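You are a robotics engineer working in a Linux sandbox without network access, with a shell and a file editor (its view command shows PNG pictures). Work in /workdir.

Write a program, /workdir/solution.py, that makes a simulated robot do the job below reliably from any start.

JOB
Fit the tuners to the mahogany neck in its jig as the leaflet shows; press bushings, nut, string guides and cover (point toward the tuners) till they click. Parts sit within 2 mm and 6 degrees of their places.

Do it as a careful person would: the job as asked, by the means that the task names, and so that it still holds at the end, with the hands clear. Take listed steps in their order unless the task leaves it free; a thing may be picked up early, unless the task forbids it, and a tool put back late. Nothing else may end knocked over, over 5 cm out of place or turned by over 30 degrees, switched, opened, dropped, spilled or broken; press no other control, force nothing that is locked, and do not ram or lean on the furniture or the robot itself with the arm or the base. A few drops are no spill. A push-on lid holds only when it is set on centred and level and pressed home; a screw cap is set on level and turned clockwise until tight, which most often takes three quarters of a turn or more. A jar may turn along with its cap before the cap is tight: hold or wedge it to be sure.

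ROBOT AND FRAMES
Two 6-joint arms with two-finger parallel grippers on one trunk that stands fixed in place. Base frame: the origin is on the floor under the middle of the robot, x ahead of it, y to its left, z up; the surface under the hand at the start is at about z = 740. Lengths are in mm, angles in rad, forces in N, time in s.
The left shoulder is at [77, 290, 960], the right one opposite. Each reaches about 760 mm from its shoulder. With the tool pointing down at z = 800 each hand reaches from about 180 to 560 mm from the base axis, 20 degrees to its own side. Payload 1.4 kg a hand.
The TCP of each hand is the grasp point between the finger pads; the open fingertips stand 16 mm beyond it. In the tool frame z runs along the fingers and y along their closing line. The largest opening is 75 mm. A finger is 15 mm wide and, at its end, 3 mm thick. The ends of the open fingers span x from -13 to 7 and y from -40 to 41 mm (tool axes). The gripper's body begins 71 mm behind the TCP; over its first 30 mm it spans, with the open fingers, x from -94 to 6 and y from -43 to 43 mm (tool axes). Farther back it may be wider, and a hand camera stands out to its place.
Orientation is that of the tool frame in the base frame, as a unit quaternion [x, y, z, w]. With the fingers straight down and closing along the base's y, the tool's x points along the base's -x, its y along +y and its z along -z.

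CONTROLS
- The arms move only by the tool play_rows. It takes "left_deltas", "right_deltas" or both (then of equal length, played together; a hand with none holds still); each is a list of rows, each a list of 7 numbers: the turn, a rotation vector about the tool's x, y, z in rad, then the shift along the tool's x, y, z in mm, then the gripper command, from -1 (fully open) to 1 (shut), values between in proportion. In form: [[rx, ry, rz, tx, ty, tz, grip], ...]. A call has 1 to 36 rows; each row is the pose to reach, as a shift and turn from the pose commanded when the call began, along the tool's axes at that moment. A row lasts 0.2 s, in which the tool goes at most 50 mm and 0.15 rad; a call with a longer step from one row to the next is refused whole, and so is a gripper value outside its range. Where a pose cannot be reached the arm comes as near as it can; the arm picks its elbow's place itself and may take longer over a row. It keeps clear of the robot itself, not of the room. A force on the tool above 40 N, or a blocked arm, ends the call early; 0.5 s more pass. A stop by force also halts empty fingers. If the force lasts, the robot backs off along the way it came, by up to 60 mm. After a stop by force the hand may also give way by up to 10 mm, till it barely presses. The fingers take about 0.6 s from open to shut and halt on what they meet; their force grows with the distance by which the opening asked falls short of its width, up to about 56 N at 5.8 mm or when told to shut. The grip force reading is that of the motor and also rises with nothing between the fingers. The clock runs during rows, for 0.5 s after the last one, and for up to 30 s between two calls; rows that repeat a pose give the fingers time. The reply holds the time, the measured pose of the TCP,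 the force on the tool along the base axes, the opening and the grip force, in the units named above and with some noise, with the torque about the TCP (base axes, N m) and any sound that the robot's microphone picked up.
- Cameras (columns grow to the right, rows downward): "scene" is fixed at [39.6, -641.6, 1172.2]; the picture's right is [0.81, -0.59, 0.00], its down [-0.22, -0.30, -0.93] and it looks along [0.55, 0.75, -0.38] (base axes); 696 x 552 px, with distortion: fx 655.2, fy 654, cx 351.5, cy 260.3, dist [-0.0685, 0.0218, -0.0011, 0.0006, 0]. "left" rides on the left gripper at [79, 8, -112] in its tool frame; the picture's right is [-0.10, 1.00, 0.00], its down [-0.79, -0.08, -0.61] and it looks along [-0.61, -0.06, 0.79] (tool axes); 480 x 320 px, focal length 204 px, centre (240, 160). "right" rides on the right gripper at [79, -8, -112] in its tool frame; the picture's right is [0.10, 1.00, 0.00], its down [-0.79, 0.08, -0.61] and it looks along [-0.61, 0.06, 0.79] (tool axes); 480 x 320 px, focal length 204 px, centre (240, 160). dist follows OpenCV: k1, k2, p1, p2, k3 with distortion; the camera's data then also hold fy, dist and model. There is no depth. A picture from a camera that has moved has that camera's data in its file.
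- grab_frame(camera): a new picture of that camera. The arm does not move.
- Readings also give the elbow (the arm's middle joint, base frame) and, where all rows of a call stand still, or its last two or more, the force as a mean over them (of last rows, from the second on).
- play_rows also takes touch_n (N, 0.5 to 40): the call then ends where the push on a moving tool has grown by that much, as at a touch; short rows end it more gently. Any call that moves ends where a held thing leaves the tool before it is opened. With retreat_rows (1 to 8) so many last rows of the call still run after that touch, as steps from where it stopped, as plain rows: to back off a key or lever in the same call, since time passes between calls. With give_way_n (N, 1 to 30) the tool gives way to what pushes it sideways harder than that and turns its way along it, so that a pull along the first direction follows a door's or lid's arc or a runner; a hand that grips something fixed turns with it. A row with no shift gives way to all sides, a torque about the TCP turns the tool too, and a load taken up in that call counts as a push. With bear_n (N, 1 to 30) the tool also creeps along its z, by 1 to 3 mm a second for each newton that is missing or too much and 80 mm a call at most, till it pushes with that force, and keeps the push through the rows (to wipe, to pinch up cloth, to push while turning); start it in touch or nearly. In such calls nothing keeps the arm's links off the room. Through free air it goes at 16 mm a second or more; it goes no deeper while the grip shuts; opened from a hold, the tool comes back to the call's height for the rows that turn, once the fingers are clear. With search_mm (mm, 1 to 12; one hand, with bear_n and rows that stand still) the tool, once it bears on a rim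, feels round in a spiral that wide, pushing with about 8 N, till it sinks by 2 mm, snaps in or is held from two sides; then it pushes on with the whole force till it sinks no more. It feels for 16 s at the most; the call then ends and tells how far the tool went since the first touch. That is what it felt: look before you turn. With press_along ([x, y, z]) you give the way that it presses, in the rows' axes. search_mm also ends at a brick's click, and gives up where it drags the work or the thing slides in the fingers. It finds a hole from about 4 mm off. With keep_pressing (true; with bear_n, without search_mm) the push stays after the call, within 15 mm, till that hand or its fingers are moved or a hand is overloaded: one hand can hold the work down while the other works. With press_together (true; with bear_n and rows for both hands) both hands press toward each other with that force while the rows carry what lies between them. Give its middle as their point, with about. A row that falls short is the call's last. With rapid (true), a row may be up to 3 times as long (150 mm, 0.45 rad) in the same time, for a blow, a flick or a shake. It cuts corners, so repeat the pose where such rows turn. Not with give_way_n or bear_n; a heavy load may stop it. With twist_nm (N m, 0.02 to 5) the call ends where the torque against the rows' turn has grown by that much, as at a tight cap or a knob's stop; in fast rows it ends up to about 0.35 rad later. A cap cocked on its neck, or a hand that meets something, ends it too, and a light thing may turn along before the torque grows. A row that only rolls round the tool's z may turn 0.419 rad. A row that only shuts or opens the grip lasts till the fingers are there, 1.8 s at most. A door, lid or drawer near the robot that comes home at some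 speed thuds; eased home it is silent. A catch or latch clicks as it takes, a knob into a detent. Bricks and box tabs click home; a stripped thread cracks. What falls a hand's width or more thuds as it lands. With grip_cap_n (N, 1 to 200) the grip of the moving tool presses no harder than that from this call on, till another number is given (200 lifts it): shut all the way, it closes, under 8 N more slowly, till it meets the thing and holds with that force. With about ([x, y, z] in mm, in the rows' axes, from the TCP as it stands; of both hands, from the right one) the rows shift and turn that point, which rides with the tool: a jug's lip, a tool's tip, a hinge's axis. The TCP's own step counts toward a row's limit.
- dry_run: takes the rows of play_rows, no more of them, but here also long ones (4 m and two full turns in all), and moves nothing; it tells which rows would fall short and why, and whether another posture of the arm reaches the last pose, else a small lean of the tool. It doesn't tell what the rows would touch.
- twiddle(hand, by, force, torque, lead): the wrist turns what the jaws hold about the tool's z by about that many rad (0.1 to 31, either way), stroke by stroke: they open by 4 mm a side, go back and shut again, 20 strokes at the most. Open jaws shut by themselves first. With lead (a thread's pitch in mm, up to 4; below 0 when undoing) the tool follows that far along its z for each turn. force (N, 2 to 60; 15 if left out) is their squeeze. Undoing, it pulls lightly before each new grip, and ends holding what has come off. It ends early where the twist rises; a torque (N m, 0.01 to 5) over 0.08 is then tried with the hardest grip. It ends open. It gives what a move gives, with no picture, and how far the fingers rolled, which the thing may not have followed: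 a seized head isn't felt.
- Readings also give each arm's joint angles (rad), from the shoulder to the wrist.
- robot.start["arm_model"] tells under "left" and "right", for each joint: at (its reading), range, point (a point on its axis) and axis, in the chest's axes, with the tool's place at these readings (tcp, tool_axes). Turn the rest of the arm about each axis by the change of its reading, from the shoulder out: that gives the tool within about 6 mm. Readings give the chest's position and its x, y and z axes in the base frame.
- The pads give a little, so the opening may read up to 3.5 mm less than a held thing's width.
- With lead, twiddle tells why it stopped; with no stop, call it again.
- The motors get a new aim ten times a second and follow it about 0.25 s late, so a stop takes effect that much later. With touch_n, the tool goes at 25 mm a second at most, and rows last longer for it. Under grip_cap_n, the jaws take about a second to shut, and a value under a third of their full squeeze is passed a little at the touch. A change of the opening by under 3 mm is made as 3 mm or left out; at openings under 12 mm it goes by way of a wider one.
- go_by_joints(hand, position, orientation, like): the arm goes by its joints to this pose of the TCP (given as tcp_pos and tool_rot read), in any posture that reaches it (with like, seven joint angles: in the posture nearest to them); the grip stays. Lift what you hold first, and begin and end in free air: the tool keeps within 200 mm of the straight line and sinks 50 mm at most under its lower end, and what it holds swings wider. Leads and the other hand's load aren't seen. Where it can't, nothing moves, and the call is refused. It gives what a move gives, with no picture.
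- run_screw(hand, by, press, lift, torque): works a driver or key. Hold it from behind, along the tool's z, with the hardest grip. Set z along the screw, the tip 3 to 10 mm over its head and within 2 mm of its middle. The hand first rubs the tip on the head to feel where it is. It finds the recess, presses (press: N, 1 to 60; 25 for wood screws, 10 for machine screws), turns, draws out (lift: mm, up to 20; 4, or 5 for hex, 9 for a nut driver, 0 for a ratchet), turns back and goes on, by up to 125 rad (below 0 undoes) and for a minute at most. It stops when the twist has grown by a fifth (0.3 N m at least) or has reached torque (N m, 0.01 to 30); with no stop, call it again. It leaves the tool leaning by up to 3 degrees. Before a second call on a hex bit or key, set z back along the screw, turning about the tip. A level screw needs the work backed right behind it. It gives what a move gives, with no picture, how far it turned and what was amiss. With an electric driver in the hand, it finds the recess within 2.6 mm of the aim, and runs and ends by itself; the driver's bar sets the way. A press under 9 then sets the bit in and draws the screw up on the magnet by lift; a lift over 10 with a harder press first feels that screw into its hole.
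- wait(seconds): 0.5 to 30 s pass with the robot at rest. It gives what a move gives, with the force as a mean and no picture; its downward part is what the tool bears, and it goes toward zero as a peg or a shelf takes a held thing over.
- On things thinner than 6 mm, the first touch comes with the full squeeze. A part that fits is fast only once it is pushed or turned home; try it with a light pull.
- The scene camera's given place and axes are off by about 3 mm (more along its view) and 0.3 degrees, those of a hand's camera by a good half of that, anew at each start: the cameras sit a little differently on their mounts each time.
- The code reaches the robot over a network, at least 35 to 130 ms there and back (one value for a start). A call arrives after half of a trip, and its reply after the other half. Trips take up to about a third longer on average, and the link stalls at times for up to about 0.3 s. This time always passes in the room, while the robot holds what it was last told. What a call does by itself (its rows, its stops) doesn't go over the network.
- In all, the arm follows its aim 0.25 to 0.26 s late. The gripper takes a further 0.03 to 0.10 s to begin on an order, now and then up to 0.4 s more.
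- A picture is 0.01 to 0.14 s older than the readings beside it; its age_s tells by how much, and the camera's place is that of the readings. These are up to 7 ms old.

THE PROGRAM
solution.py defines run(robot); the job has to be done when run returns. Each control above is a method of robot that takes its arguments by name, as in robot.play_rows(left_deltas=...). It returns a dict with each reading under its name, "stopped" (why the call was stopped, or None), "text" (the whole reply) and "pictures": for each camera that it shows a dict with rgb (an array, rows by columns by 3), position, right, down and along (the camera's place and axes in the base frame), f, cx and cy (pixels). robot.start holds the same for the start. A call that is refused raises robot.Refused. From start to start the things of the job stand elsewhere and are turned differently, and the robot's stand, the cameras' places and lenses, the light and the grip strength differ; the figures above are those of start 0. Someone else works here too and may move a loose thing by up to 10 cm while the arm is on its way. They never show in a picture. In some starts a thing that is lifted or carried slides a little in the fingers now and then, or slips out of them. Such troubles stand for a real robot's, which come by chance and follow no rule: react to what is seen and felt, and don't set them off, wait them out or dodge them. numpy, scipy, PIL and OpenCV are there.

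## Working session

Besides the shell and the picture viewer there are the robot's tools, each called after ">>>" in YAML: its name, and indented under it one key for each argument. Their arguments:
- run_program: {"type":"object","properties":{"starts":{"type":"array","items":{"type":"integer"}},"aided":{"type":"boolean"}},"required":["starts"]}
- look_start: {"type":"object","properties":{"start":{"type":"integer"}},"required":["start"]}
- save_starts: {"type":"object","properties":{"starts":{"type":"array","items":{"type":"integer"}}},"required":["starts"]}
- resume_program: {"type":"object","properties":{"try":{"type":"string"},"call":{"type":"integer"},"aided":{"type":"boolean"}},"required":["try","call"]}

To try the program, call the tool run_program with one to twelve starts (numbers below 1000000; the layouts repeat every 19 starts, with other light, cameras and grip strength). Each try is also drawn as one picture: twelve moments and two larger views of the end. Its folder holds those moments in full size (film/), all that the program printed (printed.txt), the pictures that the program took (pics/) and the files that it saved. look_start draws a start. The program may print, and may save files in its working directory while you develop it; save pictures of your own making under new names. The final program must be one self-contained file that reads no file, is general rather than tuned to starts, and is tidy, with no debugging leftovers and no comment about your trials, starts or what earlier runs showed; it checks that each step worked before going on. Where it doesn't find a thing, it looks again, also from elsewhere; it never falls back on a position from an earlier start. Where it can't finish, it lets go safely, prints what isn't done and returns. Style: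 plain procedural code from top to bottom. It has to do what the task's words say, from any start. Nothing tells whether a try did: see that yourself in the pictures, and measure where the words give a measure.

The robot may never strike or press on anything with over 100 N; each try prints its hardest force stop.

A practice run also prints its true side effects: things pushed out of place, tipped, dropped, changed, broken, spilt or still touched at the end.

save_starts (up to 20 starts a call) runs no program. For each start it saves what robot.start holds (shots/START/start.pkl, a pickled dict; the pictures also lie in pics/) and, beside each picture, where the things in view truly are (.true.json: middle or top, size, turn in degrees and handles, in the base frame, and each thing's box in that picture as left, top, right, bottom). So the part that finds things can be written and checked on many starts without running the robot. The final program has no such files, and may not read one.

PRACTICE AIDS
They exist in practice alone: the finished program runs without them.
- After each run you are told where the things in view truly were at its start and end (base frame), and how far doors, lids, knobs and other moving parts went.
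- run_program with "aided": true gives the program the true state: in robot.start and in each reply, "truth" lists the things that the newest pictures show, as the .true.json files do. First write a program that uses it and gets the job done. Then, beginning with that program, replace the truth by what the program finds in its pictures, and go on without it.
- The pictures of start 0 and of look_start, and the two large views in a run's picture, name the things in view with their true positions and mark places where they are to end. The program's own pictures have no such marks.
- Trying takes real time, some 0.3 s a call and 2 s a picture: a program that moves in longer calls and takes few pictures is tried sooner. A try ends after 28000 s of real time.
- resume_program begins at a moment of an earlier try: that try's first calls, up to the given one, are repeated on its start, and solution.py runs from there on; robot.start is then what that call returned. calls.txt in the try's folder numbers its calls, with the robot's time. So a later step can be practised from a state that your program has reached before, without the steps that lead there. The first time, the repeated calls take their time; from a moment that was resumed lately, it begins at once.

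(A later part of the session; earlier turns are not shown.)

```bash
cd /workdir && cat src/h_handle.py
```

```text
# ---------------------------------------------------------------- looking closely

def landmarks_in(cameras):
    """Roughly how many landmarks each of these cameras would have near by in its picture."""
    frames = np.array([S.body[name] for name in BODY_STATE])[S.marks[::6, 16].astype(int)]
    local = apply(inverse(cameras), apply(frames, S.marks[::6, None, :3])[:, 0])
    x, y, depth = np.moveaxis(local, -1, 0)
    return np.sum((abs(x) < 1.1 * depth) & (y > -0.75 * depth) & (y < 0.2 * depth) & (depth < 300), 1)


def close_views(spot, radius, count=2, hands=HANDS):
    """Looks at a spot from near by, each time from another side."""
    choices = np.array([(yaw, pitch, distance) for yaw in np.arange(0, 360, 20) * DEG
                        for pitch in np.array([-10, 8, 22, 34]) * DEG for distance in (115, 135, 160, 190, 230) if distance > 3.5 * radius])
    rotations = np.array([pointing_down(yaw, pitch) for yaw, pitch, _ in choices])
    sights = rotations @ [-np.sin(0.24), 0, np.cos(0.24)]
    line = spot - sights[:, None] * np.arange(12, 90, 3.0)[:, None]
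    over_shelf = spot + S.origin + sights * (SHELF[2] - spot[2]) / sights[:, 2:]
    blocked = 4 * np.any(ground_at(line) > line[..., 2] - 3, 1) + 12 * np.all(abs(over_shelf[:, :2]) < SHELF[:2] + radius / 2, 1)
    tools, costs = {}, {}
    for hand in hands:
        tools[hand] = pose(rotations, spot - sights * choices[:, 2:] - rotations @ S.arm[hand].mount[:3, 3])
        costs[hand] = (0.4 * reach_cost(hand, tools[hand]) + body_cost(tools[hand], S.arm[hand].width, 10) + choices[:, 2] / 50 + blocked
                       + 2 * abs(choices[:, 1] - 0.4) + clash_cost(shifted(tools[hand], -14 * Z), S.arm[hand].width)
                       + 3 * np.exp(-landmarks_in(tools[hand] @ S.arm[hand].mount) / 10))
    views = []
    for _ in range(count + 3):
        hand = min(hands, key=lambda each: costs[each].min() - 1.0 * (each == S.active))
        k = costs[hand].argmin()
        if len(views) == count or costs[hand][k] == np.inf:
            break
        for each in hands:
            costs[each] += 3 * np.exp(-(length(sights - sights[k]) / 0.55) ** 2)
        costs[hand][k] = np.inf
        if can_reach(hand, [tools[hand][k]]):
            travel(hand, tools[hand][k], np.inf)
            views.append(look(hand))
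    if not views:
        raise Setback("no camera gets near")
    return views


def inspect(part):
    """Replaces a loose part by what close views show there; gives the nearest such part, or None."""
    map_obstacles()
    model, spot = S.shapes[part.kind], middle_of(part)
    part.tries += 1
    views = close_views(apply(part.frame, model.hull).mean(0), model.radius)
    area = [(spot[k] - model.radius - 8, spot[k] + model.radius + 8) for k in (0, 1)]
    S.parts = [each for each in S.parts if each is not part and not (is_doubtful(each) and lies_within(each, area))]
    found = [each for each in find_parts(views, area, S.parts) if each.colour + 4 * each.edges > 1.5 - 0.06 * S.setbacks]
    S.parts += found
    note("inspect", views=views, part=part, found=found)
    seen = min(found, key=lambda each: length(middle_of(each) - spot) + 15 * (each.kind != part.kind), default=None)
    if seen:
        seen.tries, seen.failed = part.tries, part.failed
        if seen.kind == "nut":
            find_nut_top(seen, views)
        if not S.shapes[seen.kind].spins:
            seen.frame = upright_spin(seen.frame)
    return seen


def find_loose(kind, near):
    """Inspects the parts that look like this kind until one proves to be so, and searches the bench when none is left."""
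    def rank(part):
        glint = is_doubtful(part) and any(each.fitted and distance_to(each, middle_of(part)) < 25 for each in S.parts)
        return (length(middle_of(part) - near) + 300 * part.tries + 500 * is_doubtful(part) + 2000 * (part.kind != kind)
                + 3000 * glint - 1e4 * part.lodged)

    searched = False
    for _ in range(20):
        alike = [part for part in S.parts if not part.fitted and S.shapes[part.kind].colour == S.shapes[kind].colour
                 and (part.kind == kind or not (part.tries or part.lodged))]
        if not alike and searched:
            break
        if not alike:
            search_bench()
            searched = True
            continue
        part = min(alike, key=rank)
        seen = part if part.lodged else inspect(part)
        if seen and seen.kind == kind:
            return seen
        if not seen and part.kind == kind and rank(part) < 3000:
            search_round(middle_of(part))
    raise Setback(f"no loose {kind} is in sight")


def refit(kind, views, frame, modes, steps=np.zeros((0, 6))):
    """Fits a part near an expected pose, starting from that pose and from these twists of it.

    The modes are the twists by which the pose may be off.
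    """
    model = S.shapes[kind]
    prior, hub = inverse(modes.T @ modes), apply(frame, np.array([model.weight], float))[0]
    twists = np.vstack([np.zeros(6), steps])
    frames = refine(model, views, np.array([twisted(frame, twist, hub) for twist in twists]), prior, twists, False, (2.0, 1.4, 1.0, 0.8))
    score, colour, edges = appraise(model, views, frames)
    k = np.argmax(score - 0.012 * abs(score.max()) * np.sqrt(np.sum(twists @ prior * twists, 1)))
    return Record(kind=kind, frame=frames[k], score=score[k], colour=colour[k], edges=edges[k])


def star(*sizes):
    """Twists of these sizes along each of the six axes, either way."""
    steps = np.vstack([np.diag(size) for size in sizes])
    return np.vstack([steps, -steps])[np.tile(steps.any(1), 2)]


def is_there(seen):
    return seen.colour + 2 * seen.edges > 0.45 and seen.edges > 0.12 and seen.colour > -0.15


def measure(kind, goal, rise, count):
    """How a part sits that should be at a goal, or up to so far above it; None if it isn't to be seen there."""
    model = S.shapes[kind]
    map_obstacles()
    views = close_views(apply(goal, model.hull).mean(0), model.radius, count)
    steps = np.vstack([star([0.2, 0.2, 0, 1.5, 1.5, 0]) + np.r_[np.zeros(5), lift] for lift in np.arange(0, rise + 1, 3)])
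    seen = refit(kind, views, goal, np.diag([0.1, 0.1, 0.1, 2, 2, 3]), steps)
    note("measure", views=views, part=seen, off=twist_between(goal, seen.frame))
    return seen.frame if is_there(seen) and seen.edges > 0.21 and seen.colour + 2 * seen.edges > 0.85 else None


def slot_signs(frame, view):
    """How much darker a nut in this pose is where its string slots would be than between them; negative if no darker."""
    sight = unit(apply(inverse(frame), view.camera[None, :3, 3])[0] - [0, 0, 9.5])
    bands = [(np.linspace((0, -1.7, 9.5), (0, 1.7, 9.5), 8), sight[2]),
             (np.linspace((0, 2.25, 8.1), (0, 2.25, 9.9), 8) * [1, np.sign(sight[1]), 1], abs(sight[1]))]
    places = np.linspace(-1, 1, 5)[:, None, None] + np.arange(-17.5, 18, 3.5)[:, None] + np.linspace(-0.6, 0.6, 5)
    signs = 0.0
    for band, facing in bands:
        pixels = project(view.camera, (band + places[..., None, None] * X) @ frame[:3, :3].T + frame[:3, 3])[0]
        if facing > 0.2 and not sample(view.mask, pixels, cv2.INTER_NEAREST).any():
            light = sample(view.rgb.mean(2), pixels, cv2.INTER_CUBIC)
            light = light.mean(3).min(2) / light.max()
            signs += facing * (np.mean(light[:, 1::2] - (light[:, :-1:2] + light[:, 2::2]) / 2, 1).max() - 0.05)
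    return signs


def find_nut_top(nut, views):
    """Settles which long edge of the nut is its top, with more views if these leave it in doubt."""
    flipped = nut.frame @ pose(turn(np.pi * X), 9.5 * Z)
    lead = sum(slot_signs(nut.frame, view) - slot_signs(flipped, view) for view in views)
    note("slots", lead=lead)
    if abs(lead) < 0.12:
        lead += sum(slot_signs(nut.frame, view) - slot_signs(flipped, view) for view in close_views(middle_of(nut), 22, 5))
        note("slots", lead=lead)
    if lead < 0:
        nut.frame = flipped


# ---------------------------------------------------------------- picking up and setting down

def approach_of(tool):
    """The way up that keeps a part between the open fingers."""
    return unit(Z - tool[:3, 1] * tool[2, 1])


def squeezed(kind, frame, grip):
    """A part's pose in the tool frame once the pads have lined it up as the grip intends."""
    closing = grip[:3, 1]
    wanted = frame[:3, :3].T @ Y
    closing = unit(wanted * [1, 1, 0]) if kind not in ("nut", "cover") else closing
    centre = apply(frame, grip[None, :3, 3] + 12 * grip[:3, 2])[0]
    frame = twisted(frame, np.r_[np.cross(frame[:3, :3] @ closing, Y), 0, 0, 0], centre)
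    return shifted(frame, Y * (inverse(grip)[1, 3] - frame[1, 3]))


def feasible_move(part, goal, detour):
    """The best move for a part among those that the robot says it can make, or None."""
    map_obstacles(part)
    for _ in range(8):
        move = plan_move(part, goal, detour)
        if move.cost == np.inf:
            break
        tool = part.frame @ move.grip
        part.failed.append((move.hand, tool))
        set_fingers(move.hand, move.width + OPENING)
        if can_reach(move.hand, [shifted(tool, 25 * approach_of(tool)), tool]):
            return move
    return None


def drag(part):
    """Bears lightly on a part that the fingers can't get round, and drags it into the open."""
    for _ in range(5):
        cost, hand, tool, tip, way = plan_drag(part)
        if cost < np.inf and set_fingers(hand, 0) and can_reach(hand, [shifted(tool, 20 * Z), tool, shifted(tool, way)]):
            break
    else:
        raise Setback(f"no arm gets at the {part.kind}")
    note("drag", cost=cost, hand=hand, way=way, part=part)
    travel(hand, shifted(tool, 20 * Z))
    look(hand)
    for height in (10, 4, 0):
        settle(hand, shifted(tool, height * Z), 1.2, 1.2, 3, tip)
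    bear(hand, -3.0)
    glide(hand, shifted(tool_pose(hand), way + 4 * unit(way)), 3)
    bear(hand, 0.0)
    glide(hand, shifted(tool, way + 25 * Z), 8)
    set_fingers(hand, 25)
    part.frame, part.failed = shifted(part.frame, 0.7 * way), []


def pick(part, move, goal):
    hand, arm = move.hand, S.arm[move.hand]
    tool = part.frame @ move.grip
    way, height = approach_of(tool), 28 if part.kind.endswith("tuner") or part.lodged else 17
    travel(hand, shifted(tool, (height + 4) * way))
    settle(hand, shifted(tool, height * way), 2.5, 3, 2, pace=6)
    view = look(hand)
    seen = refit(part.kind, [view], part.frame, np.diag([0.01, 0.01, 0.02, 1, 1, 0.1]), star([0, 0, 0, 2, 2, 0]))
    note("before", view=view, part=seen, change=twist_between(part.frame, seen.frame))
    part.lodged = False
    if not is_there(seen):
        raise Setback(f"the {part.kind} isn't where it was")
    tool = seen.frame @ move.grip
    settle(hand, shifted(tool, (height - 7) * way), 1.5, 3, 3, pace=5)
    for _ in range(3):
        settle(hand, shifted(tool, 4 * way), 1.3, 2, 3, pace=5)
        if settle(hand, tool, 1.7, 0.8, 3):
            break
    set_fingers(hand, 0)
    reached = tool_pose(hand)
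    note("shut", miss=twist_between(tool, reached), width=arm.width)
    frame = squeezed(part.kind, inverse(reached) @ seen.frame, move.grip)
    arm.held = Record(kind=part.kind, frame=frame, width=move.width, source=reached, goal=goal)
    check_grip(hand)
    S.parts.remove(part)
    glide(hand, shifted(reached, 25 * way), 8)


def see_held(hand):
    """Corrects where the held part sits in the fingers: it mostly creeps a little, and now and then it slides."""
    view, held, tool = look(hand), S.arm[hand].held, tool_pose(hand)
    frame = tool @ held.frame
    hub, (x, y, z) = apply(frame, np.array([S.shapes[held.kind].weight], float))[0], tool[:3, :3].T
    swing = np.r_[y, np.cross(y, hub - tool[:3, 3] - 12 * z)]
    spin = np.r_[frame[:3, 2], np.cross(frame[:3, 2], hub - frame[:3, 3])] * held.kind.endswith("tuner")
    modes = np.array([swing, spin, np.r_[0, 0, 0, x], np.r_[0, 0, 0, z]])
    crept, slid = (refit(held.kind, [view], frame, np.vstack([modes * sizes, np.diag([0.008] * 3 + [0.25] * 3)]),
                         np.vstack([modes * sizes * share for share in (-1.5, -0.7, 0.7, 1.5)]))
                   for sizes in np.array([[0.012, 0.06, 0.8, 0.8], [0.2, 0.15, 3, 3]])[..., None])
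    seen = slid if slid.edges > max(crept.edges + 0.15, 0.36) and slid.score > crept.score else crept
    note("held", view=view, part=seen, change=twist_between(frame, seen.frame), slid=seen is slid, other=(round(crept.edges, 2), round(slid.edges, 2)))
    if seen.edges > 0.27 and is_there(seen):
        held.frame = inverse(tool) @ seen.frame
        if seen is slid and seen.frame[:3, 2] @ frame[:3, 2] < np.cos(5 * DEG):
            raise Setback(f"the {held.kind} has slid in the fingers")


def hover(hand, frame, height):
    """Brings the held part so high over a pose, and looks how it sits in the fingers."""
    tool = frame @ inverse(S.arm[hand].held.frame)
    travel(hand, shifted(tool, (height + 6) * Z))
    settle(hand, shifted(tool, height * Z), 2, 2, 2, pace=6)
    see_held(hand)


def hold_over(hand, goals, height):
    """Brings the held part over the handiest of these goals, and gives that goal."""
    held = S.arm[hand].held
    map_obstacles()
    tools = goals @ inverse(held.frame)
    costs = np.min([fitting_cost(hand, shifted(tools, lift * Z), held.width + OPENING) + 2 * lift for lift in (0.5, 1.5, 3)], 0)
    for k in np.argsort(costs)[:4]:
        if costs[k] < np.inf and can_reach(hand, [shifted(tools[k], height * Z), tools[k]]):
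            hover(hand, goals[k], height)
            return goals[k]
    raise Setback(f"the {held.kind} can't be brought to its place in this grip")


def bring(hand, frame, across, along, tries):
    """Nudges the held part to a pose, minding its foot most; gives how far the foot is then off."""
    held = S.arm[hand].held
    tool, foot = frame @ inverse(held.frame), held.frame[:3, 3]
    settle(hand, tool, across, along, tries, foot, lever=S.shapes[held.kind].lever)
    return -miss_of(hand, tool, foot)


def bear_down(hand, frame, height):
    """Nudges the held part once toward this height over a pose; gives how far from that pose its foot then is."""
    return bring(hand, shifted(frame, height * Z), 0, 0, 1) + height * Z


def lower_into(hand, goal, rim, floor):
    """Lowers the held part into a recess, from its rim down to a floor, both so far above a goal.

    As long as it lands on the rim, it is lifted and tried where the recess is then likeliest to be,
    given that the camera tells least about distances along its line of sight.
    """
    sight = unit(goal[:3, 3] - (tool_pose(hand) @ S.arm[hand].mount)[:3, 3])
    strays = np.mgrid[-7:7.1:0.25, -7:7.1:0.25, :1].reshape(3, -1).T
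    odds = (2 + length(strays - 0.5 * sight * [1, 1, 0]) ** 2 - 0.8 * (strays @ sight - 0.5 * sight[:2] @ sight[:2]) ** 2) ** -2
    kind, landings, depth = S.arm[hand].held.kind, [rim - 0.4], min(3.2, 0.55 * (rim - floor))
    for tap in range(21):
        stray, level = strays[odds.argmax()], np.clip(np.median(landings) + 0.4, rim, rim + 1.5)
        aim = twisted(goal, np.r_[0, 0, 0.5 * DEG * np.sqrt(tap) * np.sin(1.7 * tap), stray])
        if tap and tap % 7 == 0:
            bring(hand, shifted(goal, (rim + 7) * Z), 2, 2, 2)
            see_held(hand)
        over = bring(hand, shifted(aim, (level + 1.8) * Z), 0.7, 1.0, 4) + (level + 1.8) * Z
        off = over if over[2] < level - depth else bear_down(hand, aim, level - 5)
        if off[2] > level + 0.4:
            off = bear_down(hand, aim, level - 5)
        note("tap", aim=stray, over=over, off=off)
        there = shifted(aim, off * [1, 1, 0])
        if off[2] < level - 1.2:
            off[2] = bear_down(hand, there, max(level - 6, floor - 1))[2]
            note("sink", z=off[2])
        if S.clicks > 0:
            return
        if off[2] < level - depth:
            beside_post = kind == "bushing" and length((there - goal)[:2, 3]) > 4.5
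            if not beside_post:
                bring(hand, shifted(there, floor * Z), 3, 0.8, 3)
                return
            bring(hand, shifted(there, (level + 2) * Z), 3, 1.5, 2)
        landings.append(max(off[2], rim - 1.5))
        for touched in [stray, *np.linspace(stray + over, stray + off, 3) * [1, 1, 0]]:
            odds *= 1 - 0.27 * np.exp(-(length(strays - touched) / 1.1) ** 2)
    raise Setback(f"the {kind} won't go into its place")


def let_go(hand):
    """Opens the fingers a little and lifts them clear."""
    arm, tool = S.arm[hand], tool_pose(hand)
    held, arm.held = arm.held, None
    S.parts.append(new_part(held.kind, tool @ held.frame, edges=1.0))
    set_fingers(hand, max(held.width + OPENING, 13))
    glide(hand, shifted(tool, 30 * approach_of(tool)), 6)
    return S.parts[-1]


def set_aside(hand):
    """Sets the held part down where it can be gripped afresh, or else where it was taken from."""
    held = S.arm[hand].held
    map_obstacles()
    finishing = {each: finishing_costs(each, held.kind, held.goal) for each in HANDS}
    for _ in range(4):
        _, tool, cost = staging(hand, held.kind, inverse(held.frame)[None], np.array([held.width + OPENING]), np.zeros(1), held.goal, finishing)
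        if cost < np.inf and can_reach(hand, [shifted(tool, 12 * Z), tool]):
            frame = tool @ held.frame
            break
    else:
        frame = held.source @ held.frame
        frame = shifted(frame, np.clip(resting_lift(S.shapes[held.kind], frame), 0, 3) * Z)
    hover(hand, frame, 12)
    bring(hand, shifted(frame, 4 * Z), 2, 1.5, 2)
    bring(hand, shifted(frame, -0.3 * Z), 2.5, 0.8, 2)
    note("aside", off=twist_between(frame, tool_pose(hand) @ held.frame), part=Record(kind=held.kind, frame=frame))
    return let_go(hand)


def fetch(kind, goal):
    """Gets a loose part of this kind into a hand, in a grip that serves to bring it to the goal."""
    part = find_loose(kind, goal[:3, 3])
    for detour in (3.5, 5, 7, 10, 14, 20):
        move, stuck = feasible_move(part, goal, detour), part.lodged
        note("plan", move=move)
        if move is None and stuck:
            part.lodged = False
            raise Setback(f"the {kind} is stuck where no arm gets at it")
        if move is None:
            drag(part)
        else:
            pick(part, move, goal)
            if move.direct and not stuck:
                return move.hand
            part = set_aside(move.hand)
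        S.missed_at, part = middle_of(part), inspect(part)
        if part is None or part.kind != kind:
            raise Setback(f"the {kind} isn't where it was put")
        S.missed_at = None
    raise Setback(f"the {kind} won't come to hand")


def sits_well(frame, goal, round_part, across, low, high, lean):
    """Whether a pose is so near a goal: sideways, in height and in its turn."""
    off = twist_between(goal, frame)
    return length(off[3:5]) < across and low < off[5] < high and length(off[:2]) < lean and (round_part or abs(off[2]) < lean)


def enter(kind, frame):
    """Lists a part at this pose, in the stead of whatever was thought to be there."""
    part = new_part(kind, frame, edges=1.0)
    S.parts = [each for each in S.parts if (each.fitted and each.kind != kind) or not overlap(part, each)] + [part]
    return part


def found_in_place(kind, goal, rise):
    """After a setback: the part that has come to stand at a goal all the same, or None."""
    if not S.setbacks or any(part.lodged for part in S.parts):
        return None
    frame = measure(kind, goal, rise, 2)
    if frame is None or not sits_well(frame, goal, not S.shapes[kind].spins, 2.5, -2, rise, 9 * DEG):
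        return None
    return enter(kind, frame)


def confirm(part, goal, rise, *limits):
    """Looks whether a part is in its place, and once more if it doesn't seem so; if not, it counts as loose again."""
    for count, reach in ((2, rise), (4, 14 if part.kind == "bushing" else rise + 3)):
        frame = measure(part.kind, goal, reach, count)
        part.fitted = frame is not None and sits_well(frame, goal, not S.shapes[part.kind].spins, *limits)
        part.frame, part.lodged = part.frame if frame is None else frame, frame is not None and not part.fitted
        if part.fitted:
            return
    raise Setback(f"the {part.kind} doesn't sit in its place")
```

```bash
cd /workdir && cat src/g_plan.py
```

```text
# ---------------------------------------------------------------- choosing grips

def gripper_points():
    """Points on the lower part of a finger (y from its inner face), on its upper part, and on the body."""
    def finger(levels, spacing):
        rows = []
        for z in levels:
            low, high, thick = (np.interp(-z, -FINGER_SECTIONS[:, 0], FINGER_SECTIONS[:, k]) for k in (1, 2, 3))
            across = np.linspace(low, high, int((high - low) / spacing) + 2)
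            rows += [(x, y, z) for x in across for y in ((0, thick) if x in (low, high) or z == 16 else (thick,))]
        return np.array(rows)

    body = [(x, y, z) for x in (-94, 20) for y in (-43, -21, 0, 21, 43) for z in (-71, -101, -190)]
    body += [(79 + x, y, -112 + z) for x, z in ((15, 13), (-13, 15), (18, -18)) for y in (-24, -8, 8, 24)]
    return finger((16, 13, 10, 6, 2, -2, -6), 4), finger((-11, -18, -25, -33, -42, -51, -60), 14), np.array(body)


LOWER_FINGER, UPPER_FINGER, BODY_POINTS = gripper_points()
OPENING = 7.0  # by this much the fingers stand wider than a part as they come and go


def grip_choices(kind, holds):
    """Tool poses in a part's frame. A hold is (its centre, the fingers' closing lines, its width, depths in the pads)."""
    tools, widths, costs = [], [], []
    for centre, lines, width, depths in holds:
        spots = np.array([(x, 0, 16 - depth) for x in (-2.5, 0.5, 3.3) for depth in depths] + [(x, 0, 16 - depths[0]) for x in (-4.2, 4.8)])
        inside = np.minimum(16 - spots[:, 2], np.minimum(6 - spots[:, 0], 0.8 * (spots[:, 0] + 5) + 0.6 * (16 - spots[:, 2])))
        for line in lines:
            for pitch in np.arange(-180, 180, 6) * DEG:
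                rotation = turn(line) @ pointing_down(0, pitch)
                frames = pose(rotation, centre - spots @ rotation.T)
                x, y, z = np.moveaxis(apply(inverse(frames), S.shapes[kind].skin[:, :3]), -1, 0)
                fouled = (abs(y) > width / 2 + 0.3) & (abs(y) < width / 2 + 11 + 0.2 * (16 - z)) & (z < 17.5) & (x < 7.5) & (x > -6.5 - 0.8 * (16 - z))
                clear = ~fouled.any(1)
                tools += list(frames[clear])
                widths += [width] * clear.sum()
                costs += list(0.33 * np.maximum(4.2 - inside[clear], 0) ** 2 + 0.02 * abs(spots[clear, 0] - 0.5))
    tools, widths = np.array(tools), np.array(widths)
    return Record(tools=tools, widths=widths, costs=np.array(costs), righting=righting_costs(kind, tools, widths + OPENING))


def righting_costs(kind, tools, openings):
    """For each grip, the cost of standing the part upright on the table with it."""
    up, slack = S.shapes[kind].rests[0]
    if up[2] < 1:
        return np.inf
    return np.min([table_cost(rested(kind, turn(tools[:, :3, 1] * share * slack * DEG), TABLE * Z) @ tools, openings) + 2.5 * share**2
                   for share in (-1, -0.5, 0, 0.5, 1)], 0)


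def part_grips():
    around = np.outer(np.arange(0, 360, 15) * DEG, Z)
    along_x, along_y, along_z = around[6::12], around[::12], np.outer([-90 * DEG, 90 * DEG], X)
    post = [((0, 0, 27), around, 5.8, (7,))]
    holds = {"far tuner": post, "near tuner": post,
             "bushing": [((0, 0, 6.9), around, 14.1, (1.3, 2.2, 3, 3.8, 5)), ((0, 0, 1.8), around, 9.1, (1.4, 2.0, 2.5))],
             "guide": [((0, 0, 14.1), around, 11.0, (2.2, 3, 3.8, 5, 7)), ((0, 0, 7.4), around, 7.0, (1.4, 2.2, 3.2))],
             "nut": [*(((0, 0, z), along_x, 43.0, (1.2, 1.8, 2.6, 3.6, 5)) for z in (2, 4.75, 7.5)),
                     *(((0, 0, z), along_y, 4.5, (1.4, 2.2, 3)) for z in (1.5, 8)), ((0, 0, 4.75), along_z, 9.5, (1.0, 1.6))],
             "cover": [((0, -0.7, 7.5), along_y, 36.1, (1, 2.2, 3, 3.8)), ((0, 7.3, 7.5), along_x, 20.8, (1, 2.2, 3, 3.8)),
                       ((0, -4.7, 7.5), along_x, 18.0, (1, 2.2, 3)), ((0, 0, 2.2), along_y, 21.3, (1.4, 2.2, 3))]}
    return {kind: grip_choices(kind, holds[kind]) for kind in holds}


def map_obstacles(ignored=None):
    """Heights of the bench and of all parts but one, widened a little and a lot."""
    map_ground()
    heights = S.ground.copy()
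    for part in S.parts:
        if part is not ignored:
            points = apply(part.frame, S.shapes[part.kind].skin[:, :3])
            cells = np.clip((points[:, :2] - MAP_CORNER + 0.5).astype(int), 0, np.subtract(MAP_SIZE, 1))
            np.maximum.at(heights, tuple(cells.T), points[:, 2])
    x, y = np.arange(MAP_SIZE[0]) + MAP_CORNER[0], np.arange(MAP_SIZE[1]) + MAP_CORNER[1]
    leaflet = TABLE + np.outer(np.clip(2.4 * (x - 205), 0, 300), y > -105)
    heights = np.maximum(heights, leaflet).astype(np.float32)
    S.obstacles = [cv2.dilate(heights, cv2.getStructuringElement(cv2.MORPH_ELLIPSE, (size, size))) for size in (3, 7, 13)]


def clash_cost(tools, openings, obstacles=None, stroke=OPENING):
    """How close the gripper comes to things in these poses, as it shuts by a stroke; infinite where it would touch them."""
    def gap(points, heights):
        world = apply(tools.astype(np.float32), points.astype(np.float32))
        return (world[..., 2] - ground_at(world, heights)).min(-1)

    def both(finger):
        points = finger + np.reshape(openings, (-1, 1, 1)) * Y / 2
        return np.concatenate([points, points * [1, -1, 1]], 1)

    tight, wide, wider = obstacles or S.obstacles
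    pad = LOWER_FINGER[(LOWER_FINGER[:, 1] == 0) & (LOWER_FINGER[:, 2] > 8)] - stroke * Y / 2
    tips, near = gap(both(np.vstack([LOWER_FINGER, pad])), tight), gap(both(LOWER_FINGER), wide)
    rest = np.minimum(gap(both(UPPER_FINGER), wider), gap(BODY_POINTS, wider) - 3)
    cost = 0.5 * np.maximum(1.8 - tips, 0) ** 2 + np.clip(0.5 - near, 0, 2) + 0.04 * np.maximum(8 - rest, 0) ** 2
    return np.where((tips > 0.3) & (rest > 1.5), cost, np.inf)


def tilt_cost(tools):
    """A penalty for tool poses that lean; infinite where they lean too far."""
    lean, roll = np.arccos(np.clip(-tools[:, 2, 2], -1, 1)), abs(tools[:, 2, 1])
    return np.where((lean < 61 * DEG) & (roll < 0.72), 2.2 * lean**2 + 3 * roll**2, np.inf)


def pose_cost(hand, tools, openings, stroke=OPENING):
    """How poorly these tool poses suit the arm and the room round them."""
    costs, openings = tilt_cost(tools), np.broadcast_to(openings, len(tools))
    chosen = np.nonzero(costs < np.inf)[0]
    down = tools[chosen]
    costs[chosen] += reach_cost(hand, down) + 0.3 * np.minimum(reach_cost(hand, shifted(down, 30 * Z)), 10) + body_cost(down, openings[chosen])
    chosen = np.nonzero(costs < np.inf)[0]
    costs[chosen] += clash_cost(tools[chosen], openings[chosen], stroke=stroke)
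    for refused in S.arm[hand].refused:
        apart = length((tools[chosen] - refused)[:, :3] / [0.7, 0.7, 0.7, 70])
        costs[chosen] += 6 * np.exp(-np.sum(apart**2, 1))
    return costs


def fitting_cost(hand, tools, openings):
    """How poorly these tool poses suit the fitting of a part, on which the camera should look well down."""
    dip = np.arcsin(-tools[:, 2, :3] @ unit(12 * Z - S.arm[hand].mount[:3, 3]))
    return pose_cost(hand, tools, openings) + (np.maximum(30 * DEG - dip, 0) / (14 * DEG)) ** 2


def table_cost(tools, openings):
    """How poorly these tool poses would do over a bare table."""
    costs = tilt_cost(tools)
    chosen = np.nonzero(costs < np.inf)[0]
    costs[chosen] += clash_cost(tools[chosen], openings[chosen], [np.broadcast_to(TABLE, MAP_SIZE)] * 3)
    return costs


def handiest(tools, openings, costs, count):
    """Those of these tool poses that do best over a bare table, no two of them turned alike."""
    costs = costs + table_cost(tools, openings)
    ranked = np.argsort(costs)[:np.sum(costs < np.inf)]
    first = np.unique(np.round(tools[ranked, :3, :3].reshape(-1, 9) * 12) + 0.0, axis=0, return_index=True)[1]
    return ranked[np.sort(first)[:count]]


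def upright_spin(frame):
    """The same pose of a round part, spun so that its y axis is level."""
    level = np.cross(Z, frame[:3, 2])
    level = unit(level) if length(level) > 1e-4 else Y
    return pose(np.c_[np.cross(level, frame[:3, 2]), level, frame[:3, 2]], frame[:3, 3])


def spun(frame, angles):
    return frame @ pose(turn(np.outer(angles, Z)))


def equal_goals(kind, goal):
    """The poses that are as good as the goal, by the part's symmetry."""
    count = S.shapes[kind].spins or 24
    return spun(goal, np.arange(count) * 2 * np.pi / count)


def unspun(tools):
    """The same grips on a round part, spun so that the fingers close along its y axis."""
    return pose(turn(np.outer(np.arctan2(tools[:, 0, 1], tools[:, 1, 1]), Z))) @ tools


def finishing_costs(hand, kind, goal):
    """For each grip, the least cost of bringing the part to the goal with it."""
    grips = S.grips[kind]
    tools = grips.tools if S.shapes[kind].spins else unspun(grips.tools)
    _, first, back = np.unique(np.round(tools.reshape(-1, 16), 2) + 0.0, axis=0, return_index=True, return_inverse=True)
    return np.min([fitting_cost(hand, frame @ tools[first], grips.widths[first] + OPENING) for frame in equal_goals(kind, goal)], 0)[back]


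def pick_costs(hand, part):
    grips = S.grips[part.kind]
    tools = part.frame @ grips.tools
    costs = pose_cost(hand, tools, grips.widths + OPENING) + grips.costs
    for tried_hand, tried in part.failed:
        costs += (tried_hand == hand) * 4 * np.exp(-(length(tools[:, :3, :3] - tried[:3, :3]).sum(1) / 0.9) ** 2)
    return costs


def free_spots(kind, hands, near, count=5):
    """Level, empty places on the bench that suit both of these hands."""
    def is_even(radius):
        disc = cv2.getStructuringElement(cv2.MORPH_ELLIPSE, (2 * int(radius) + 1,) * 2)
        return ground_at(grid, cv2.dilate(S.obstacles[0], disc) - cv2.erode(S.ground, disc)) < 0.5

    radius = S.shapes[kind].radius - 6 * kind.endswith("tuner")
    grid = np.array([(x, y, 0.0) for x in range(int(TABLE_FRONT + radius) + 25, 170, 4) for y in range(-300, 420, 12)])
    grid[:, 2] = ground_at(grid)
    usable = is_even(radius + 2) & (grid[:, 2] < 755) & (grid[:, 0] + S.origin[0] > 240)
    spots, cramped = grid[usable], sum(~is_even(radius + more)[usable] for more in (6, 10, 14))
    crowding = np.maximum(ground_at(spots, cv2.dilate(S.obstacles[0], np.ones((91, 91)))) - spots[:, 2] - 10, 0)
    costs = crowding / 20 + 0.6 * cramped + length(spots[:, :2] - near[:2]) / 250 + 0.7 * (spots[:, 2] > TABLE + 1)
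    for hand in hands:
        outward = np.arctan2(*(spots + S.origin - [60, 300 * SIDE[hand], 0])[:, 1::-1].T)
        options = [pose(turn(np.outer(outward, Z)) @ pointing_down(0, pitch), spots + 25 * Z) for pitch in (0, 0.3, 0.6)]
        costs = costs + np.min([reach_cost(hand, tools) + body_cost(tools) + 1.2 * k for k, tools in enumerate(options)], 0)
    chosen = []
    while len(chosen) < count and costs.min(initial=np.inf) < np.inf:
        chosen.append(spots[costs.argmin()])
        costs[length((spots - chosen[-1]) / [45, 130, 100]) < 1] = np.inf
    return chosen


def rested(kind, rotations, spot):
    """Poses of a part with these orientations that just touch level ground at a spot."""
    model = S.shapes[kind]
    positions = spot - rotations @ np.array(model.weight, float)
    positions[:, 2] = spot[2] - (rotations[:, 2] @ model.hull.T).min(1)
    return pose(rotations, positions)


def releases(kind, rest, slack, tools, openings, grip_costs):
    """Ways to let a part go within so many degrees of a resting attitude, as (tool poses, which grips, costs)."""
    which = np.arange(len(tools))
    if not S.shapes[kind].spins:
        tools, which = np.vstack([unspun(tools), pose(turn(np.pi * Z)) @ unspun(tools)]), np.tile(which, 2)
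    shares = np.repeat(np.linspace(-1, 1, 9), len(tools))
    tools, which = np.tile(tools, (9, 1, 1)), np.tile(which, 9)
    rotations = turn(tools[:, :3, 1] @ rest.T * shares[:, None] * slack * DEG) @ rest
    placed, costs = rested(kind, rotations, TABLE * Z) @ tools, grip_costs[which] + 2.5 * shares**2
    chosen = handiest(placed, openings[which], costs, 40)
    return placed[chosen], which[chosen], costs[chosen]


def onward_costs(kind, rest, places, finishing):
    """For a part at rest in each of these places, the least cost of taking it to its goal, or of standing it up first."""
    grips, costs = S.grips[kind], np.full(len(places), 22 + 3 * np.arccos(rest[2, 2]))
    tools, openings = rested(kind, rest[None], TABLE * Z) @ grips.tools, grips.widths + OPENING
    for hand in HANDS:
        extra = np.minimum(finishing[hand], 8 + grips.righting) + grips.costs
        for k in handiest(tools, openings, extra, 40):
            costs = np.minimum(costs, extra[k] + pose_cost(hand, places @ tools[k], openings[k]))
    return costs


def staging(hand, kind, tools, openings, grip_costs, goal, finishing):
    """The best way to set a part down for a fresh grip, as (which of these grips, the tool's pose, the cost)."""
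    best = (None, None, np.inf)
    finisher = min(HANDS, key=lambda each: finishing[each].min())
    spots = np.reshape(free_spots(kind, {hand, finisher}, goal[:3, 3]), (-1, 1, 3))
    places = pose(turn(np.outer(np.arange(24) * 15 * DEG, Z)), spots - TABLE * Z).reshape(-1, 4, 4)
    for up, slack in S.shapes[kind].rests if len(places) else []:
        rest = with_up(np.array(up, float))
        options = releases(kind, rest, slack, tools, openings, grip_costs)
        later = onward_costs(kind, rest, places, finishing) if len(options[0]) else None
        for placed, which, cost in zip(*options):
            costs = cost + later + pose_cost(hand, places @ placed, openings[which])
            if costs.min() < best[2]:
                best = (which, places[costs.argmin()] @ placed, costs.min())
    return best


def plan_move(part, goal, detour):
    """Chooses the hand and the grip that bring a part to its goal, or else, at the cost of a detour, a step nearer to it."""
    grips, plans = S.grips[part.kind], []
    costs = {hand: pick_costs(hand, part) for hand in HANDS}
    finishing = {hand: finishing_costs(hand, part.kind, goal) for hand in HANDS}
    for hand in HANDS:
        total = costs[hand] + finishing[hand]
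        plans.append((total.min(), hand, total.argmin(), True))
    for hand in HANDS if min(plans)[0] > detour + 2 else []:
        chosen = np.nonzero(costs[hand] < min(costs[hand].min() + 8, min(plans)[0] - detour))[0]
        if len(chosen):
            which, _, cost = staging(hand, part.kind, grips.tools[chosen], grips.widths[chosen] + OPENING, costs[hand][chosen], goal, finishing)
            if cost < np.inf:
                plans.append((cost + detour, hand, chosen[which], False))
    cost, hand, index, direct = min(plans)
    return Record(hand=hand, grip=grips.tools[index], width=grips.widths[index], direct=direct, cost=cost)


def pressing_poses(top):
    """Tool poses with the fingertips' flat ends or their lowest edge on a point, and where that point is in the tool."""
    yaws, pitches = np.array([(yaw, pitch) for yaw in range(0, 360, 10) for pitch in (0, *range(10, 41, 5))]).T * DEG
    rotations = np.array([pointing_down(yaw, pitch) for yaw, pitch in zip(yaws, pitches)])
    tips = np.outer(np.where(pitches > 0, 5.8, 0.5), X) + 16.3 * Z
    return pose(rotations, top - np.einsum("nij,nj->ni", rotations, tips)), tips


def plan_drag(part):
    """Chooses how to drag a part to where the fingers have more room, as (cost, hand, tool, its touching point, way)."""
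    model, plans = S.shapes[part.kind], [(np.inf, None, None, None, None)]
    skin, hub = apply(part.frame, model.skin[:, :3]), apply(part.frame, np.array([model.weight], float))[0]
    tools, tips = pressing_poses(skin[np.argmax(skin[:, 2] - 0.3 * length(skin[:, :2] - hub[:2]))])
    for way in (turn(np.outer(np.arange(0, 360, 30) * DEG, Z))[:, None, :, 0] * np.array([12, 22, 36])[:, None]).reshape(-1, 3):
        if resting_lift(model, shifted(part.frame, np.outer([0.3, 0.6, 1], way))).max() < 2 and hub[0] + way[0] > TABLE_FRONT + 20:
            there = new_part(part.kind, shifted(part.frame, way))
            later = min(40, *(pick_costs(hand, there).min() for hand in HANDS)) + length(way) / 20
            for hand in HANDS:
                costs = later + pose_cost(hand, tools, 0, 0) + pose_cost(hand, shifted(tools, way), 0, 0)
                plans.append((costs.min(), hand, tools[costs.argmin()], tips[costs.argmin()], way))
    return min(plans, key=lambda plan: plan[0])
```

```bash
cd /workdir && cat src/e_motion.py
```

```text
# ---------------------------------------------------------------- moving the arms

STIFFNESS = np.array([80, 80, 80, 10, 10, 10]) * 1e3  # of the joints, in N mm a rad
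PRELOAD = 5.0  # the force with which the tool stays on a part between two pushes
MOST_STRAIN = 0.183  # in rad; an arm whose big joints are wound up farther counts as blocked
WINDUP_LIMITS = np.array([0.015, 0.015, 0.015, 0.04, 0.04, 0.04])
TRUNK = np.array([(0, 0, 829), (148, 425, 27)])  # the middle and the half sizes of the shelf, in the base frame
# Balls that enclose the gripper: centre, radius, and the share of the opening by which each moves outward.
GRIPPER_BALLS = np.array([(87, 0, -126, 25, 0), (-21, 11, -71, 45, 0), (-52, 0, -150, 42, 0), (-101, 29, -50, 5, 0),
                          (0, 0, 3, 21, 0.5), (-15, -8, -35, 41, 0.5), (-82, 13, -67, 26, 0.5)])
PARKED = {"left": pose(pointing_down(0.6), (250, 500, 930)), "right": pose(pointing_down(-0.6), (250, -520, 930))}


def other(hand):
    return HANDS[hand == "left"]


def reach_cost(hand, tools):
    """How awkward these tool poses are for the arm; infinite where it can't take them."""
    angles = joint_angles(hand, shifted(tools, S.origin))
    offsets = S.state[ARM_STATE[hand]][:6]
    room = np.minimum(angles - offsets - LOWER, UPPER - angles + offsets).min(-1)
    cost = 5 * np.maximum(1.55 - angles[..., 2], 0) ** 2 + 12 * np.maximum(0.3 - room, 0) ** 2
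    return np.where((room > 0.06) & (angles[..., 2] > 0.62), cost, np.inf)


def body_cost(tools, openings=25.0, margin=0.0):
    """A penalty for poses that bring the gripper near the shelf in front of the robot's shoulders."""
    centres = GRIPPER_BALLS[:, :3] + np.reshape(openings, (-1, 1, 1)) * GRIPPER_BALLS[:, 4:] * Y
    points = apply(shifted(tools, S.origin), np.concatenate([centres, centres * [1, -1, 1]], 1))
    beyond = abs(points - TRUNK[0]) - TRUNK[1]
    room = (length(np.maximum(beyond, 0)) + np.minimum(beyond.max(-1), 0) - np.tile(GRIPPER_BALLS[:, 3], 2)).min(-1) - margin
    return np.where(room > -2, (np.maximum(14 - room, 0) / 6) ** 2, np.inf)


def with_lag(hand, reading, angles, lag):
    """The command that lies ahead of a reading by these joint angles, and by those that bear the load."""
    axes, points, frame = joint_axes(hand, angles)
    strain = np.cross(axes, reading[:3, 3] - points)[:, 2] * S.arm[hand].load / STIFFNESS
    return joint_axes(hand, angles + lag + strain)[2] @ inverse(frame) @ reading


def relax(hand):
    """Takes the arm's command to be just what it reads."""
    arm = S.arm[hand]
    arm.lag, arm.windup, arm.command = np.zeros(6), np.zeros(6), arm.reading


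def command_of(hand):
    """The command that rows have to start from, so that it can't creep far ahead of a tool that is held back."""
    arm = S.arm[hand]
    expected = with_lag(hand, arm.reading, arm.angles, arm.lag + arm.windup)
    if arm.load or arm.command is None:
        arm.command = expected
    surplus = twist_between(expected, arm.command)
    return twisted(expected, surplus * (1 - 9 / max(length(surplus * [100, 100, 100, 1, 1, 1]), 9)))


def rows_for(hand, start, commands):
    steps = inverse(start) @ np.array(commands)
    turns = turn_of(steps)
    for before, vector in zip(turns, turns[1:]):
        if length(vector - before) > np.pi:
            vector -= 2 * np.pi * unit(vector)
    return np.c_[turns, steps[:, :3, 3], np.full(len(steps), S.arm[hand].grip)].tolist()


def play(hand, rows, **options):
    """Plays rows, and notices when a part leaves the fingers."""
    steps = np.vstack([np.r_[np.zeros(6), rows[0][6]], rows])
    splits = np.maximum(length(np.diff(steps[:, :3], axis=0)) / 0.14, length(np.diff(steps[:, 3:6], axis=0)) / 45).astype(int) + 1
    rows = np.vstack([np.linspace(before, row, count + 1)[1:] for before, row, count in zip(steps, steps[1:], splits)])[:36]
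    reply = call("play_rows", **{hand + "_deltas": rows.tolist()}, **options)
    take_readings(reply)
    if reply["stopped"]:
        relax(hand)
    elif "out of reach" in reply["text"] or S.arm[hand].command is None:
        S.arm[hand].command = None
    else:
        S.arm[hand].command = S.arm[hand].command @ pose(turn(rows[-1, :3]), rows[-1, 3:6])
    for each in HANDS:
        check_grip(each)
    return reply


def check_grip(hand):
    arm = S.arm[hand]
    if arm.held and not max(arm.held.width - 4.5, 2.5) < arm.width < arm.held.width + 2.5:
        note("lost", width=arm.width, at=tool_pose(hand)[:3, 3])
        kind, arm.held, arm.load = arm.held.kind, None, 0.0
        S.missed_at = None if kind == "neck" else tool_pose(hand)[:3, 3]
        raise Setback(f"the {kind} isn't in the fingers as it should be")


def friction_band(angles):
    """How far each joint trails its command while it turns; the shoulder's friction grows with its load."""
    spread = UPPER_ARM * np.sin(angles[1]) + FOREARM * np.sin(angles[1] + angles[2] - ELBOW_BEND)
    return np.array([0.004, 0.004 + 2.4e-5 * spread, 0.0085, 0.0065, 0.006, 0.005])


def follow(hand, readings, **options):
    """Leads the arm through these readings, allowing for the friction in its joints.

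    arm.lag tells where each joint's command stands in the band within which the joint sticks,
    and arm.windup how far it has gone beyond that while the tool was held up.
    """
    arm = S.arm[hand]
    path = joint_angles(hand, np.array([arm.reading, *readings]))
    path = np.where(np.isnan(path), arm.angles, path)
    start, commands = command_of(hand), []
    for reading, before, angles in zip(readings, path, path[1:]):
        pull = np.clip(abs(angles - before) / 0.001 - 0.3, 0, 1)
        arm.lag = arm.lag + pull * (np.sign(angles - before) * friction_band(angles) - arm.lag)
        commands.append(with_lag(hand, reading, angles, arm.lag))
    arm.windup = np.zeros(6)
    return play(hand, rows_for(hand, start, commands), **options)


def jacobian(hand, point):
    """The twist about a point of the tool that each joint makes."""
    arm = S.arm[hand]
    axes, points, _ = joint_axes(hand, arm.angles)
    lever = (arm.reading @ np.r_[point, 1])[:3] - points
    return np.c_[axes, np.cross(axes, lever)].T


def nudge(hand, tool, point, stiffness, pace=3.0):
    """A small move that brings a point of the tool to its place, at the cost of a slight turn.

    Turning a joint backward is unsure, so joints that would have to are left out where others can do the job.
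    """
    arm, now = S.arm[hand], tool_pose(hand)
    miss = twist_between(now @ pose(position=point), tool @ pose(position=point))
    weights = np.r_[stiffness, 1, 1, 1]
    slopes, band = jacobian(hand, point) * weights[:, None], friction_band(arm.angles)
    best = (np.inf, None)
    for used in np.ndindex((2,) * 6):
        active = slopes * used
        step = np.linalg.solve(active.T @ active + 400 * np.eye(6), active.T @ (weights * miss))
        doubt = (0.14 * abs(np.sign(step) * band - arm.lag) + 0.0003) * used
        cost = np.sum((weights * miss - active @ step) ** 2) + np.sum((slopes * doubt) ** 2) + 400 * step @ step
        best = min(best, (cost, step), key=lambda option: option[0])
    step, start, angles = best[1], arm.reading, arm.angles
    edge = np.where(step != 0, np.sign(step) * band, arm.lag)
    lag = arm.lag + 0.8 * (edge - arm.lag)
    count, kept = int(length(miss[3:]) / pace) + 1, np.clip(arm.windup, -WINDUP_LIMITS, WINDUP_LIMITS) * (miss[5] < 0.5)
    commands = [with_lag(hand, start, angles, lag + kept + step * (k + 1) / count) for k in range(count)]
    reply = play(hand, rows_for(hand, command_of(hand), commands))
    moved = arm.angles - angles
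    note("nudge", ask=(step * 1e3).round().astype(int).tolist(), got=(moved * 1e3).round().astype(int).tolist(), surplus=twist_between(with_lag(hand, arm.reading, arm.angles, edge), arm.reading if arm.command is None else arm.command))
    if not reply["stopped"]:
        ahead = lag + step - moved
        arm.lag = np.where((moved * step > 0) & (abs(moved) > 0.0015), edge, np.clip(ahead, -band, band))
        held_up = slopes[5] @ (moved - step) > min(1.0, -0.6 * miss[5]) and miss[5] < -0.5
        arm.windup = (kept + ahead - arm.lag) * held_up
    return reply


def press(hand, point, peaks):
    """Pushes straight down through a point of the tool and eases off again, harder each time, until something clicks.

    Each joint is wound up by just the torque that it has to bear, so that the soft wrist doesn't fold.
    """
    arm = S.arm[hand]
    start, angles, strain = arm.reading, arm.angles, -jacobian(hand, point)[5] / STIFFNESS
    command = command_of(hand)
    peaks = np.unique(np.minimum(peaks, MOST_STRAIN / abs(strain[:3]).max()))
    swells = [PRELOAD + (peak - PRELOAD) * np.sin(np.linspace(0, np.pi, 30)) for peak in peaks]
    for forces in [np.linspace(0, PRELOAD, 8), *swells]:
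        commands = [with_lag(hand, start, angles, arm.lag + force * strain) for force in forces]
        reply = play(hand, rows_for(hand, command, commands))
        command = commands[-1]
        note("press", force=forces.max(), read=arm.force, moved=twist_between(start @ pose(position=point), arm.reading @ pose(position=point)))
        if S.clicks > 0 or reply["stopped"]:
            break
    if not reply["stopped"]:
        play(hand, rows_for(hand, command, straight(command, start, 10)))
    arm.lag, arm.windup = np.zeros(6), np.zeros(6)


def bear(hand, load):
    """Winds the joints up to carry this weight."""
    arm = S.arm[hand]
    before = with_lag(hand, arm.reading, arm.angles, arm.lag)
    arm.load, arm.command = load, None
    play(hand, rows_for(hand, before, straight(before, with_lag(hand, arm.reading, arm.angles, arm.lag), 3)))


def straight(start, end, pace):
    twist = twist_between(start, end)
    count = int(max(length(twist[3:]) / pace, length(twist[:3]) / min(0.1, pace / 100))) + 1
    return [twisted(start, twist * k / count) for k in range(1, count + 1)]


def glide(hand, tool, pace=20.0, **options):
    """Moves the tool straight to a pose, at so many mm a row."""
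    readings = straight(S.arm[hand].reading, reading_for(hand, tool), pace)
    for first in range(0, len(readings), 36):
        reply = follow(hand, readings[first:first + 36], **options)
        if reply["stopped"]:
            break
    return reply


def miss_of(hand, tool, point=12 * Z):
    """How far a point of the tool is from where it would be in this pose."""
    return (tool @ np.r_[point, 1] - tool_pose(hand) @ np.r_[point, 1])[:3]


def settle(hand, tool, across, along, tries, point=12 * Z, pace=3.0, lever=0.0):
    """Nudges the tool until its point is so near its place, sideways and in height; a swing counts as at this lever."""
    def is_near():
        miss = miss_of(hand, tool, point)
        note("settle", miss=miss, across=across, q3=S.arm[hand].angles[2], swing=twist_between(tool_pose(hand), tool)[2] / DEG)
        return np.hypot(length(miss[:2]), lever * twist_between(tool_pose(hand), tool)[2]) < across and abs(miss[2]) < along

    for _ in range(tries):
        if is_near() or nudge(hand, tool, point, [70, 70, max(70, 2 * lever)], pace)["stopped"]:
            break
    return is_near()


def clear_height():
    """The height at which the tool, with what it holds, passes over all that is on the bench."""
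    kinds = [arm.held.kind for arm in S.arm.values() if arm.held]
    return 895.0 if "neck" in kinds else 838.0 if kinds and not kinds[0].endswith("tuner") else 850.0


def rise(hand):
    """Lifts the tool, drawing it toward the shoulder where the arm is too short."""
    tool = tool_pose(hand)
    if tool[2, 3] < clear_height() - 8:
        glide(hand, above(hand, tool, clear_height()))


def above(hand, tool, height):
    """The nearest pose at this height over a tool pose that the arm can take."""
    inward = unit((np.array([60, 300 * SIDE[hand], 0]) - S.origin - tool[:3, 3]) * [1, 1, 0])
    lifted = shifted(tool, Z * max(height - tool[2, 3], 0))
    options = np.array([twisted(lifted, np.r_[np.cross(Z, inward) * lean, inward * back])
                        for back in (0, 10, 25, 50) for lean in (0, 0.1, 0.2, 0.35)])
    ways = np.array([[twisted(tool, share * twist_between(tool, option)) for share in (0.25, 0.5, 0.75, 1)] for option in options])
    crowding = np.minimum(body_cost(ways, S.arm[hand].width), 30).mean(1)
    return options[np.argmin(np.minimum(reach_cost(hand, options), 50) + 0.5 * crowding + 0.3 * np.arange(len(options)))]


def sweep(hand, tool, pace=30.0):
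    """Swings the arm through free air by its joints, never lower than on a straight line."""
    arm, goal = S.arm[hand], reading_for(hand, tool)
    start, end = arm.angles, joint_angles(hand, goal)
    if np.isnan(end).any():
        raise Setback(f"a place is out of the {hand} arm's reach")
    shares = np.linspace(0, 1, 41)
    path = np.array([joint_axes(hand, start + share * (end - start))[2] for share in shares])
    misfit = twist_between(path[0], arm.reading), twist_between(path[-1], goal)
    path = np.array([twisted(step, (1 - share) * misfit[0] + share * misfit[1]) for step, share in zip(path, shares)])
    path[:, 2, 3] = np.maximum(path[:, 2, 3], np.linspace(path[0, 2, 3], path[-1, 2, 3], 41))
    effort = np.maximum(length(np.diff(path[:, :3, 3], axis=0)) / pace, length(turn_of(inverse(path[:-1]) @ path[1:])) / (pace / 260))
    effort = np.r_[0, np.cumsum(effort + 1e-9)]
    count = int(effort[-1]) + 1
    places = np.interp(np.arange(1, count + 1) * effort[-1] / count, effort, np.arange(41))
    readings = [twisted(path[k], (place - k) * twist_between(path[k], path[k + 1]))
                for place, k in zip(places, np.minimum(places.astype(int), 39))]
    for first in range(0, count, 24):
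        if follow(hand, readings[first:first + 24])["stopped"]:
            raise Setback(f"the {hand} arm was stopped on its way")
    arm.command = None


def park(hand):
    if length(S.arm[hand].reading[:3, 3] - PARKED[hand][:3, 3]) > 60 and not S.arm[hand].held:
        rise(hand)
        sweep(hand, shifted(PARKED[hand], -S.origin))


def travel(hand, tool, slack=15.0):
    """Takes the tool up, across and down to within so much of a pose, with the other arm out of the way."""
    park(other(hand))
    S.active = hand
    rise(hand)
    sweep(hand, above(hand, tool, clear_height()))
    for _ in range(2):
        if length(miss_of(hand, tool)) > 5 and glide(hand, tool)["stopped"]:
            raise Setback(f"the {hand} hand was stopped")
    if length(miss_of(hand, tool)) > slack:
        raise Setback(f"the {hand} hand didn't get to its place")


def can_reach(hand, tools):
    """Asks the robot whether the arm gets through these poses without meeting the robot's body, and notes if it doesn't."""
    arm, top = S.arm[hand], above(hand, tools[0], clear_height())
    readings = [reading_for(hand, tool) for tool in (top, *straight(top, tools[0], 25), *tools[1:])]
    end = joint_angles(hand, readings[0])
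    if not np.isnan(end).any():
        park(other(hand))
        way = np.array([joint_axes(hand, angles)[2] for angles in np.linspace(arm.angles, end, 6)[1:-1]])
        way[:, 2, 3] = np.maximum(way[:, 2, 3], np.linspace(arm.reading[2, 3], readings[0][2, 3], 6)[1:-1])
        if "fall short" not in call("dry_run", **{hand + "_deltas": rows_for(hand, command_of(hand), [*way, *readings])})["text"]:
            return True
    arm.refused.append(tools[-1])
    return False


def set_fingers(hand, width, **options):
    """Opens or shuts the fingers to a width; 0 shuts them with force."""
    S.arm[hand].grip = float(np.clip(1 - width / 37.5, -1, 1))
    return play(hand, [[0, 0, 0, 0, 0, 0, S.arm[hand].grip]] * 2, **options)


def viewpoint(hand, target, distance, yaw=None, steepness=18 * DEG):
    """A tool pose from which the camera sees the target from this far, well ahead of the fingers."""
    outward = target + S.origin - [60, 300 * SIDE[hand], 0]
    wanted = np.arctan2(outward[1], outward[0]) if yaw is None else yaw
    options, costs = [], []
    for swing in np.arange(-90, 91, 15) * DEG:
        for pitch in np.arange(-20, 41, 10) * DEG:
            rotation = pointing_down(wanted + swing, pitch)
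            sight = rotation @ [-np.sin(steepness), 0, np.cos(steepness)]
            options.append(pose(rotation, target - distance * sight - rotation @ S.arm[hand].mount[:3, 3]))
            costs.append(abs(swing) + 2 * abs(pitch))
    options = np.array(options)
    options[:, 2, 3] = np.maximum(options[:, 2, 3], 825)
    nearness = np.maximum(170 - (options @ S.arm[hand].mount)[:, 0, 3] - S.origin[0], 0) / 20
    costs = costs + reach_cost(hand, options) + body_cost(options, S.arm[hand].width, 10) + nearness
    return options[np.argmin(costs)], np.min(costs)
```

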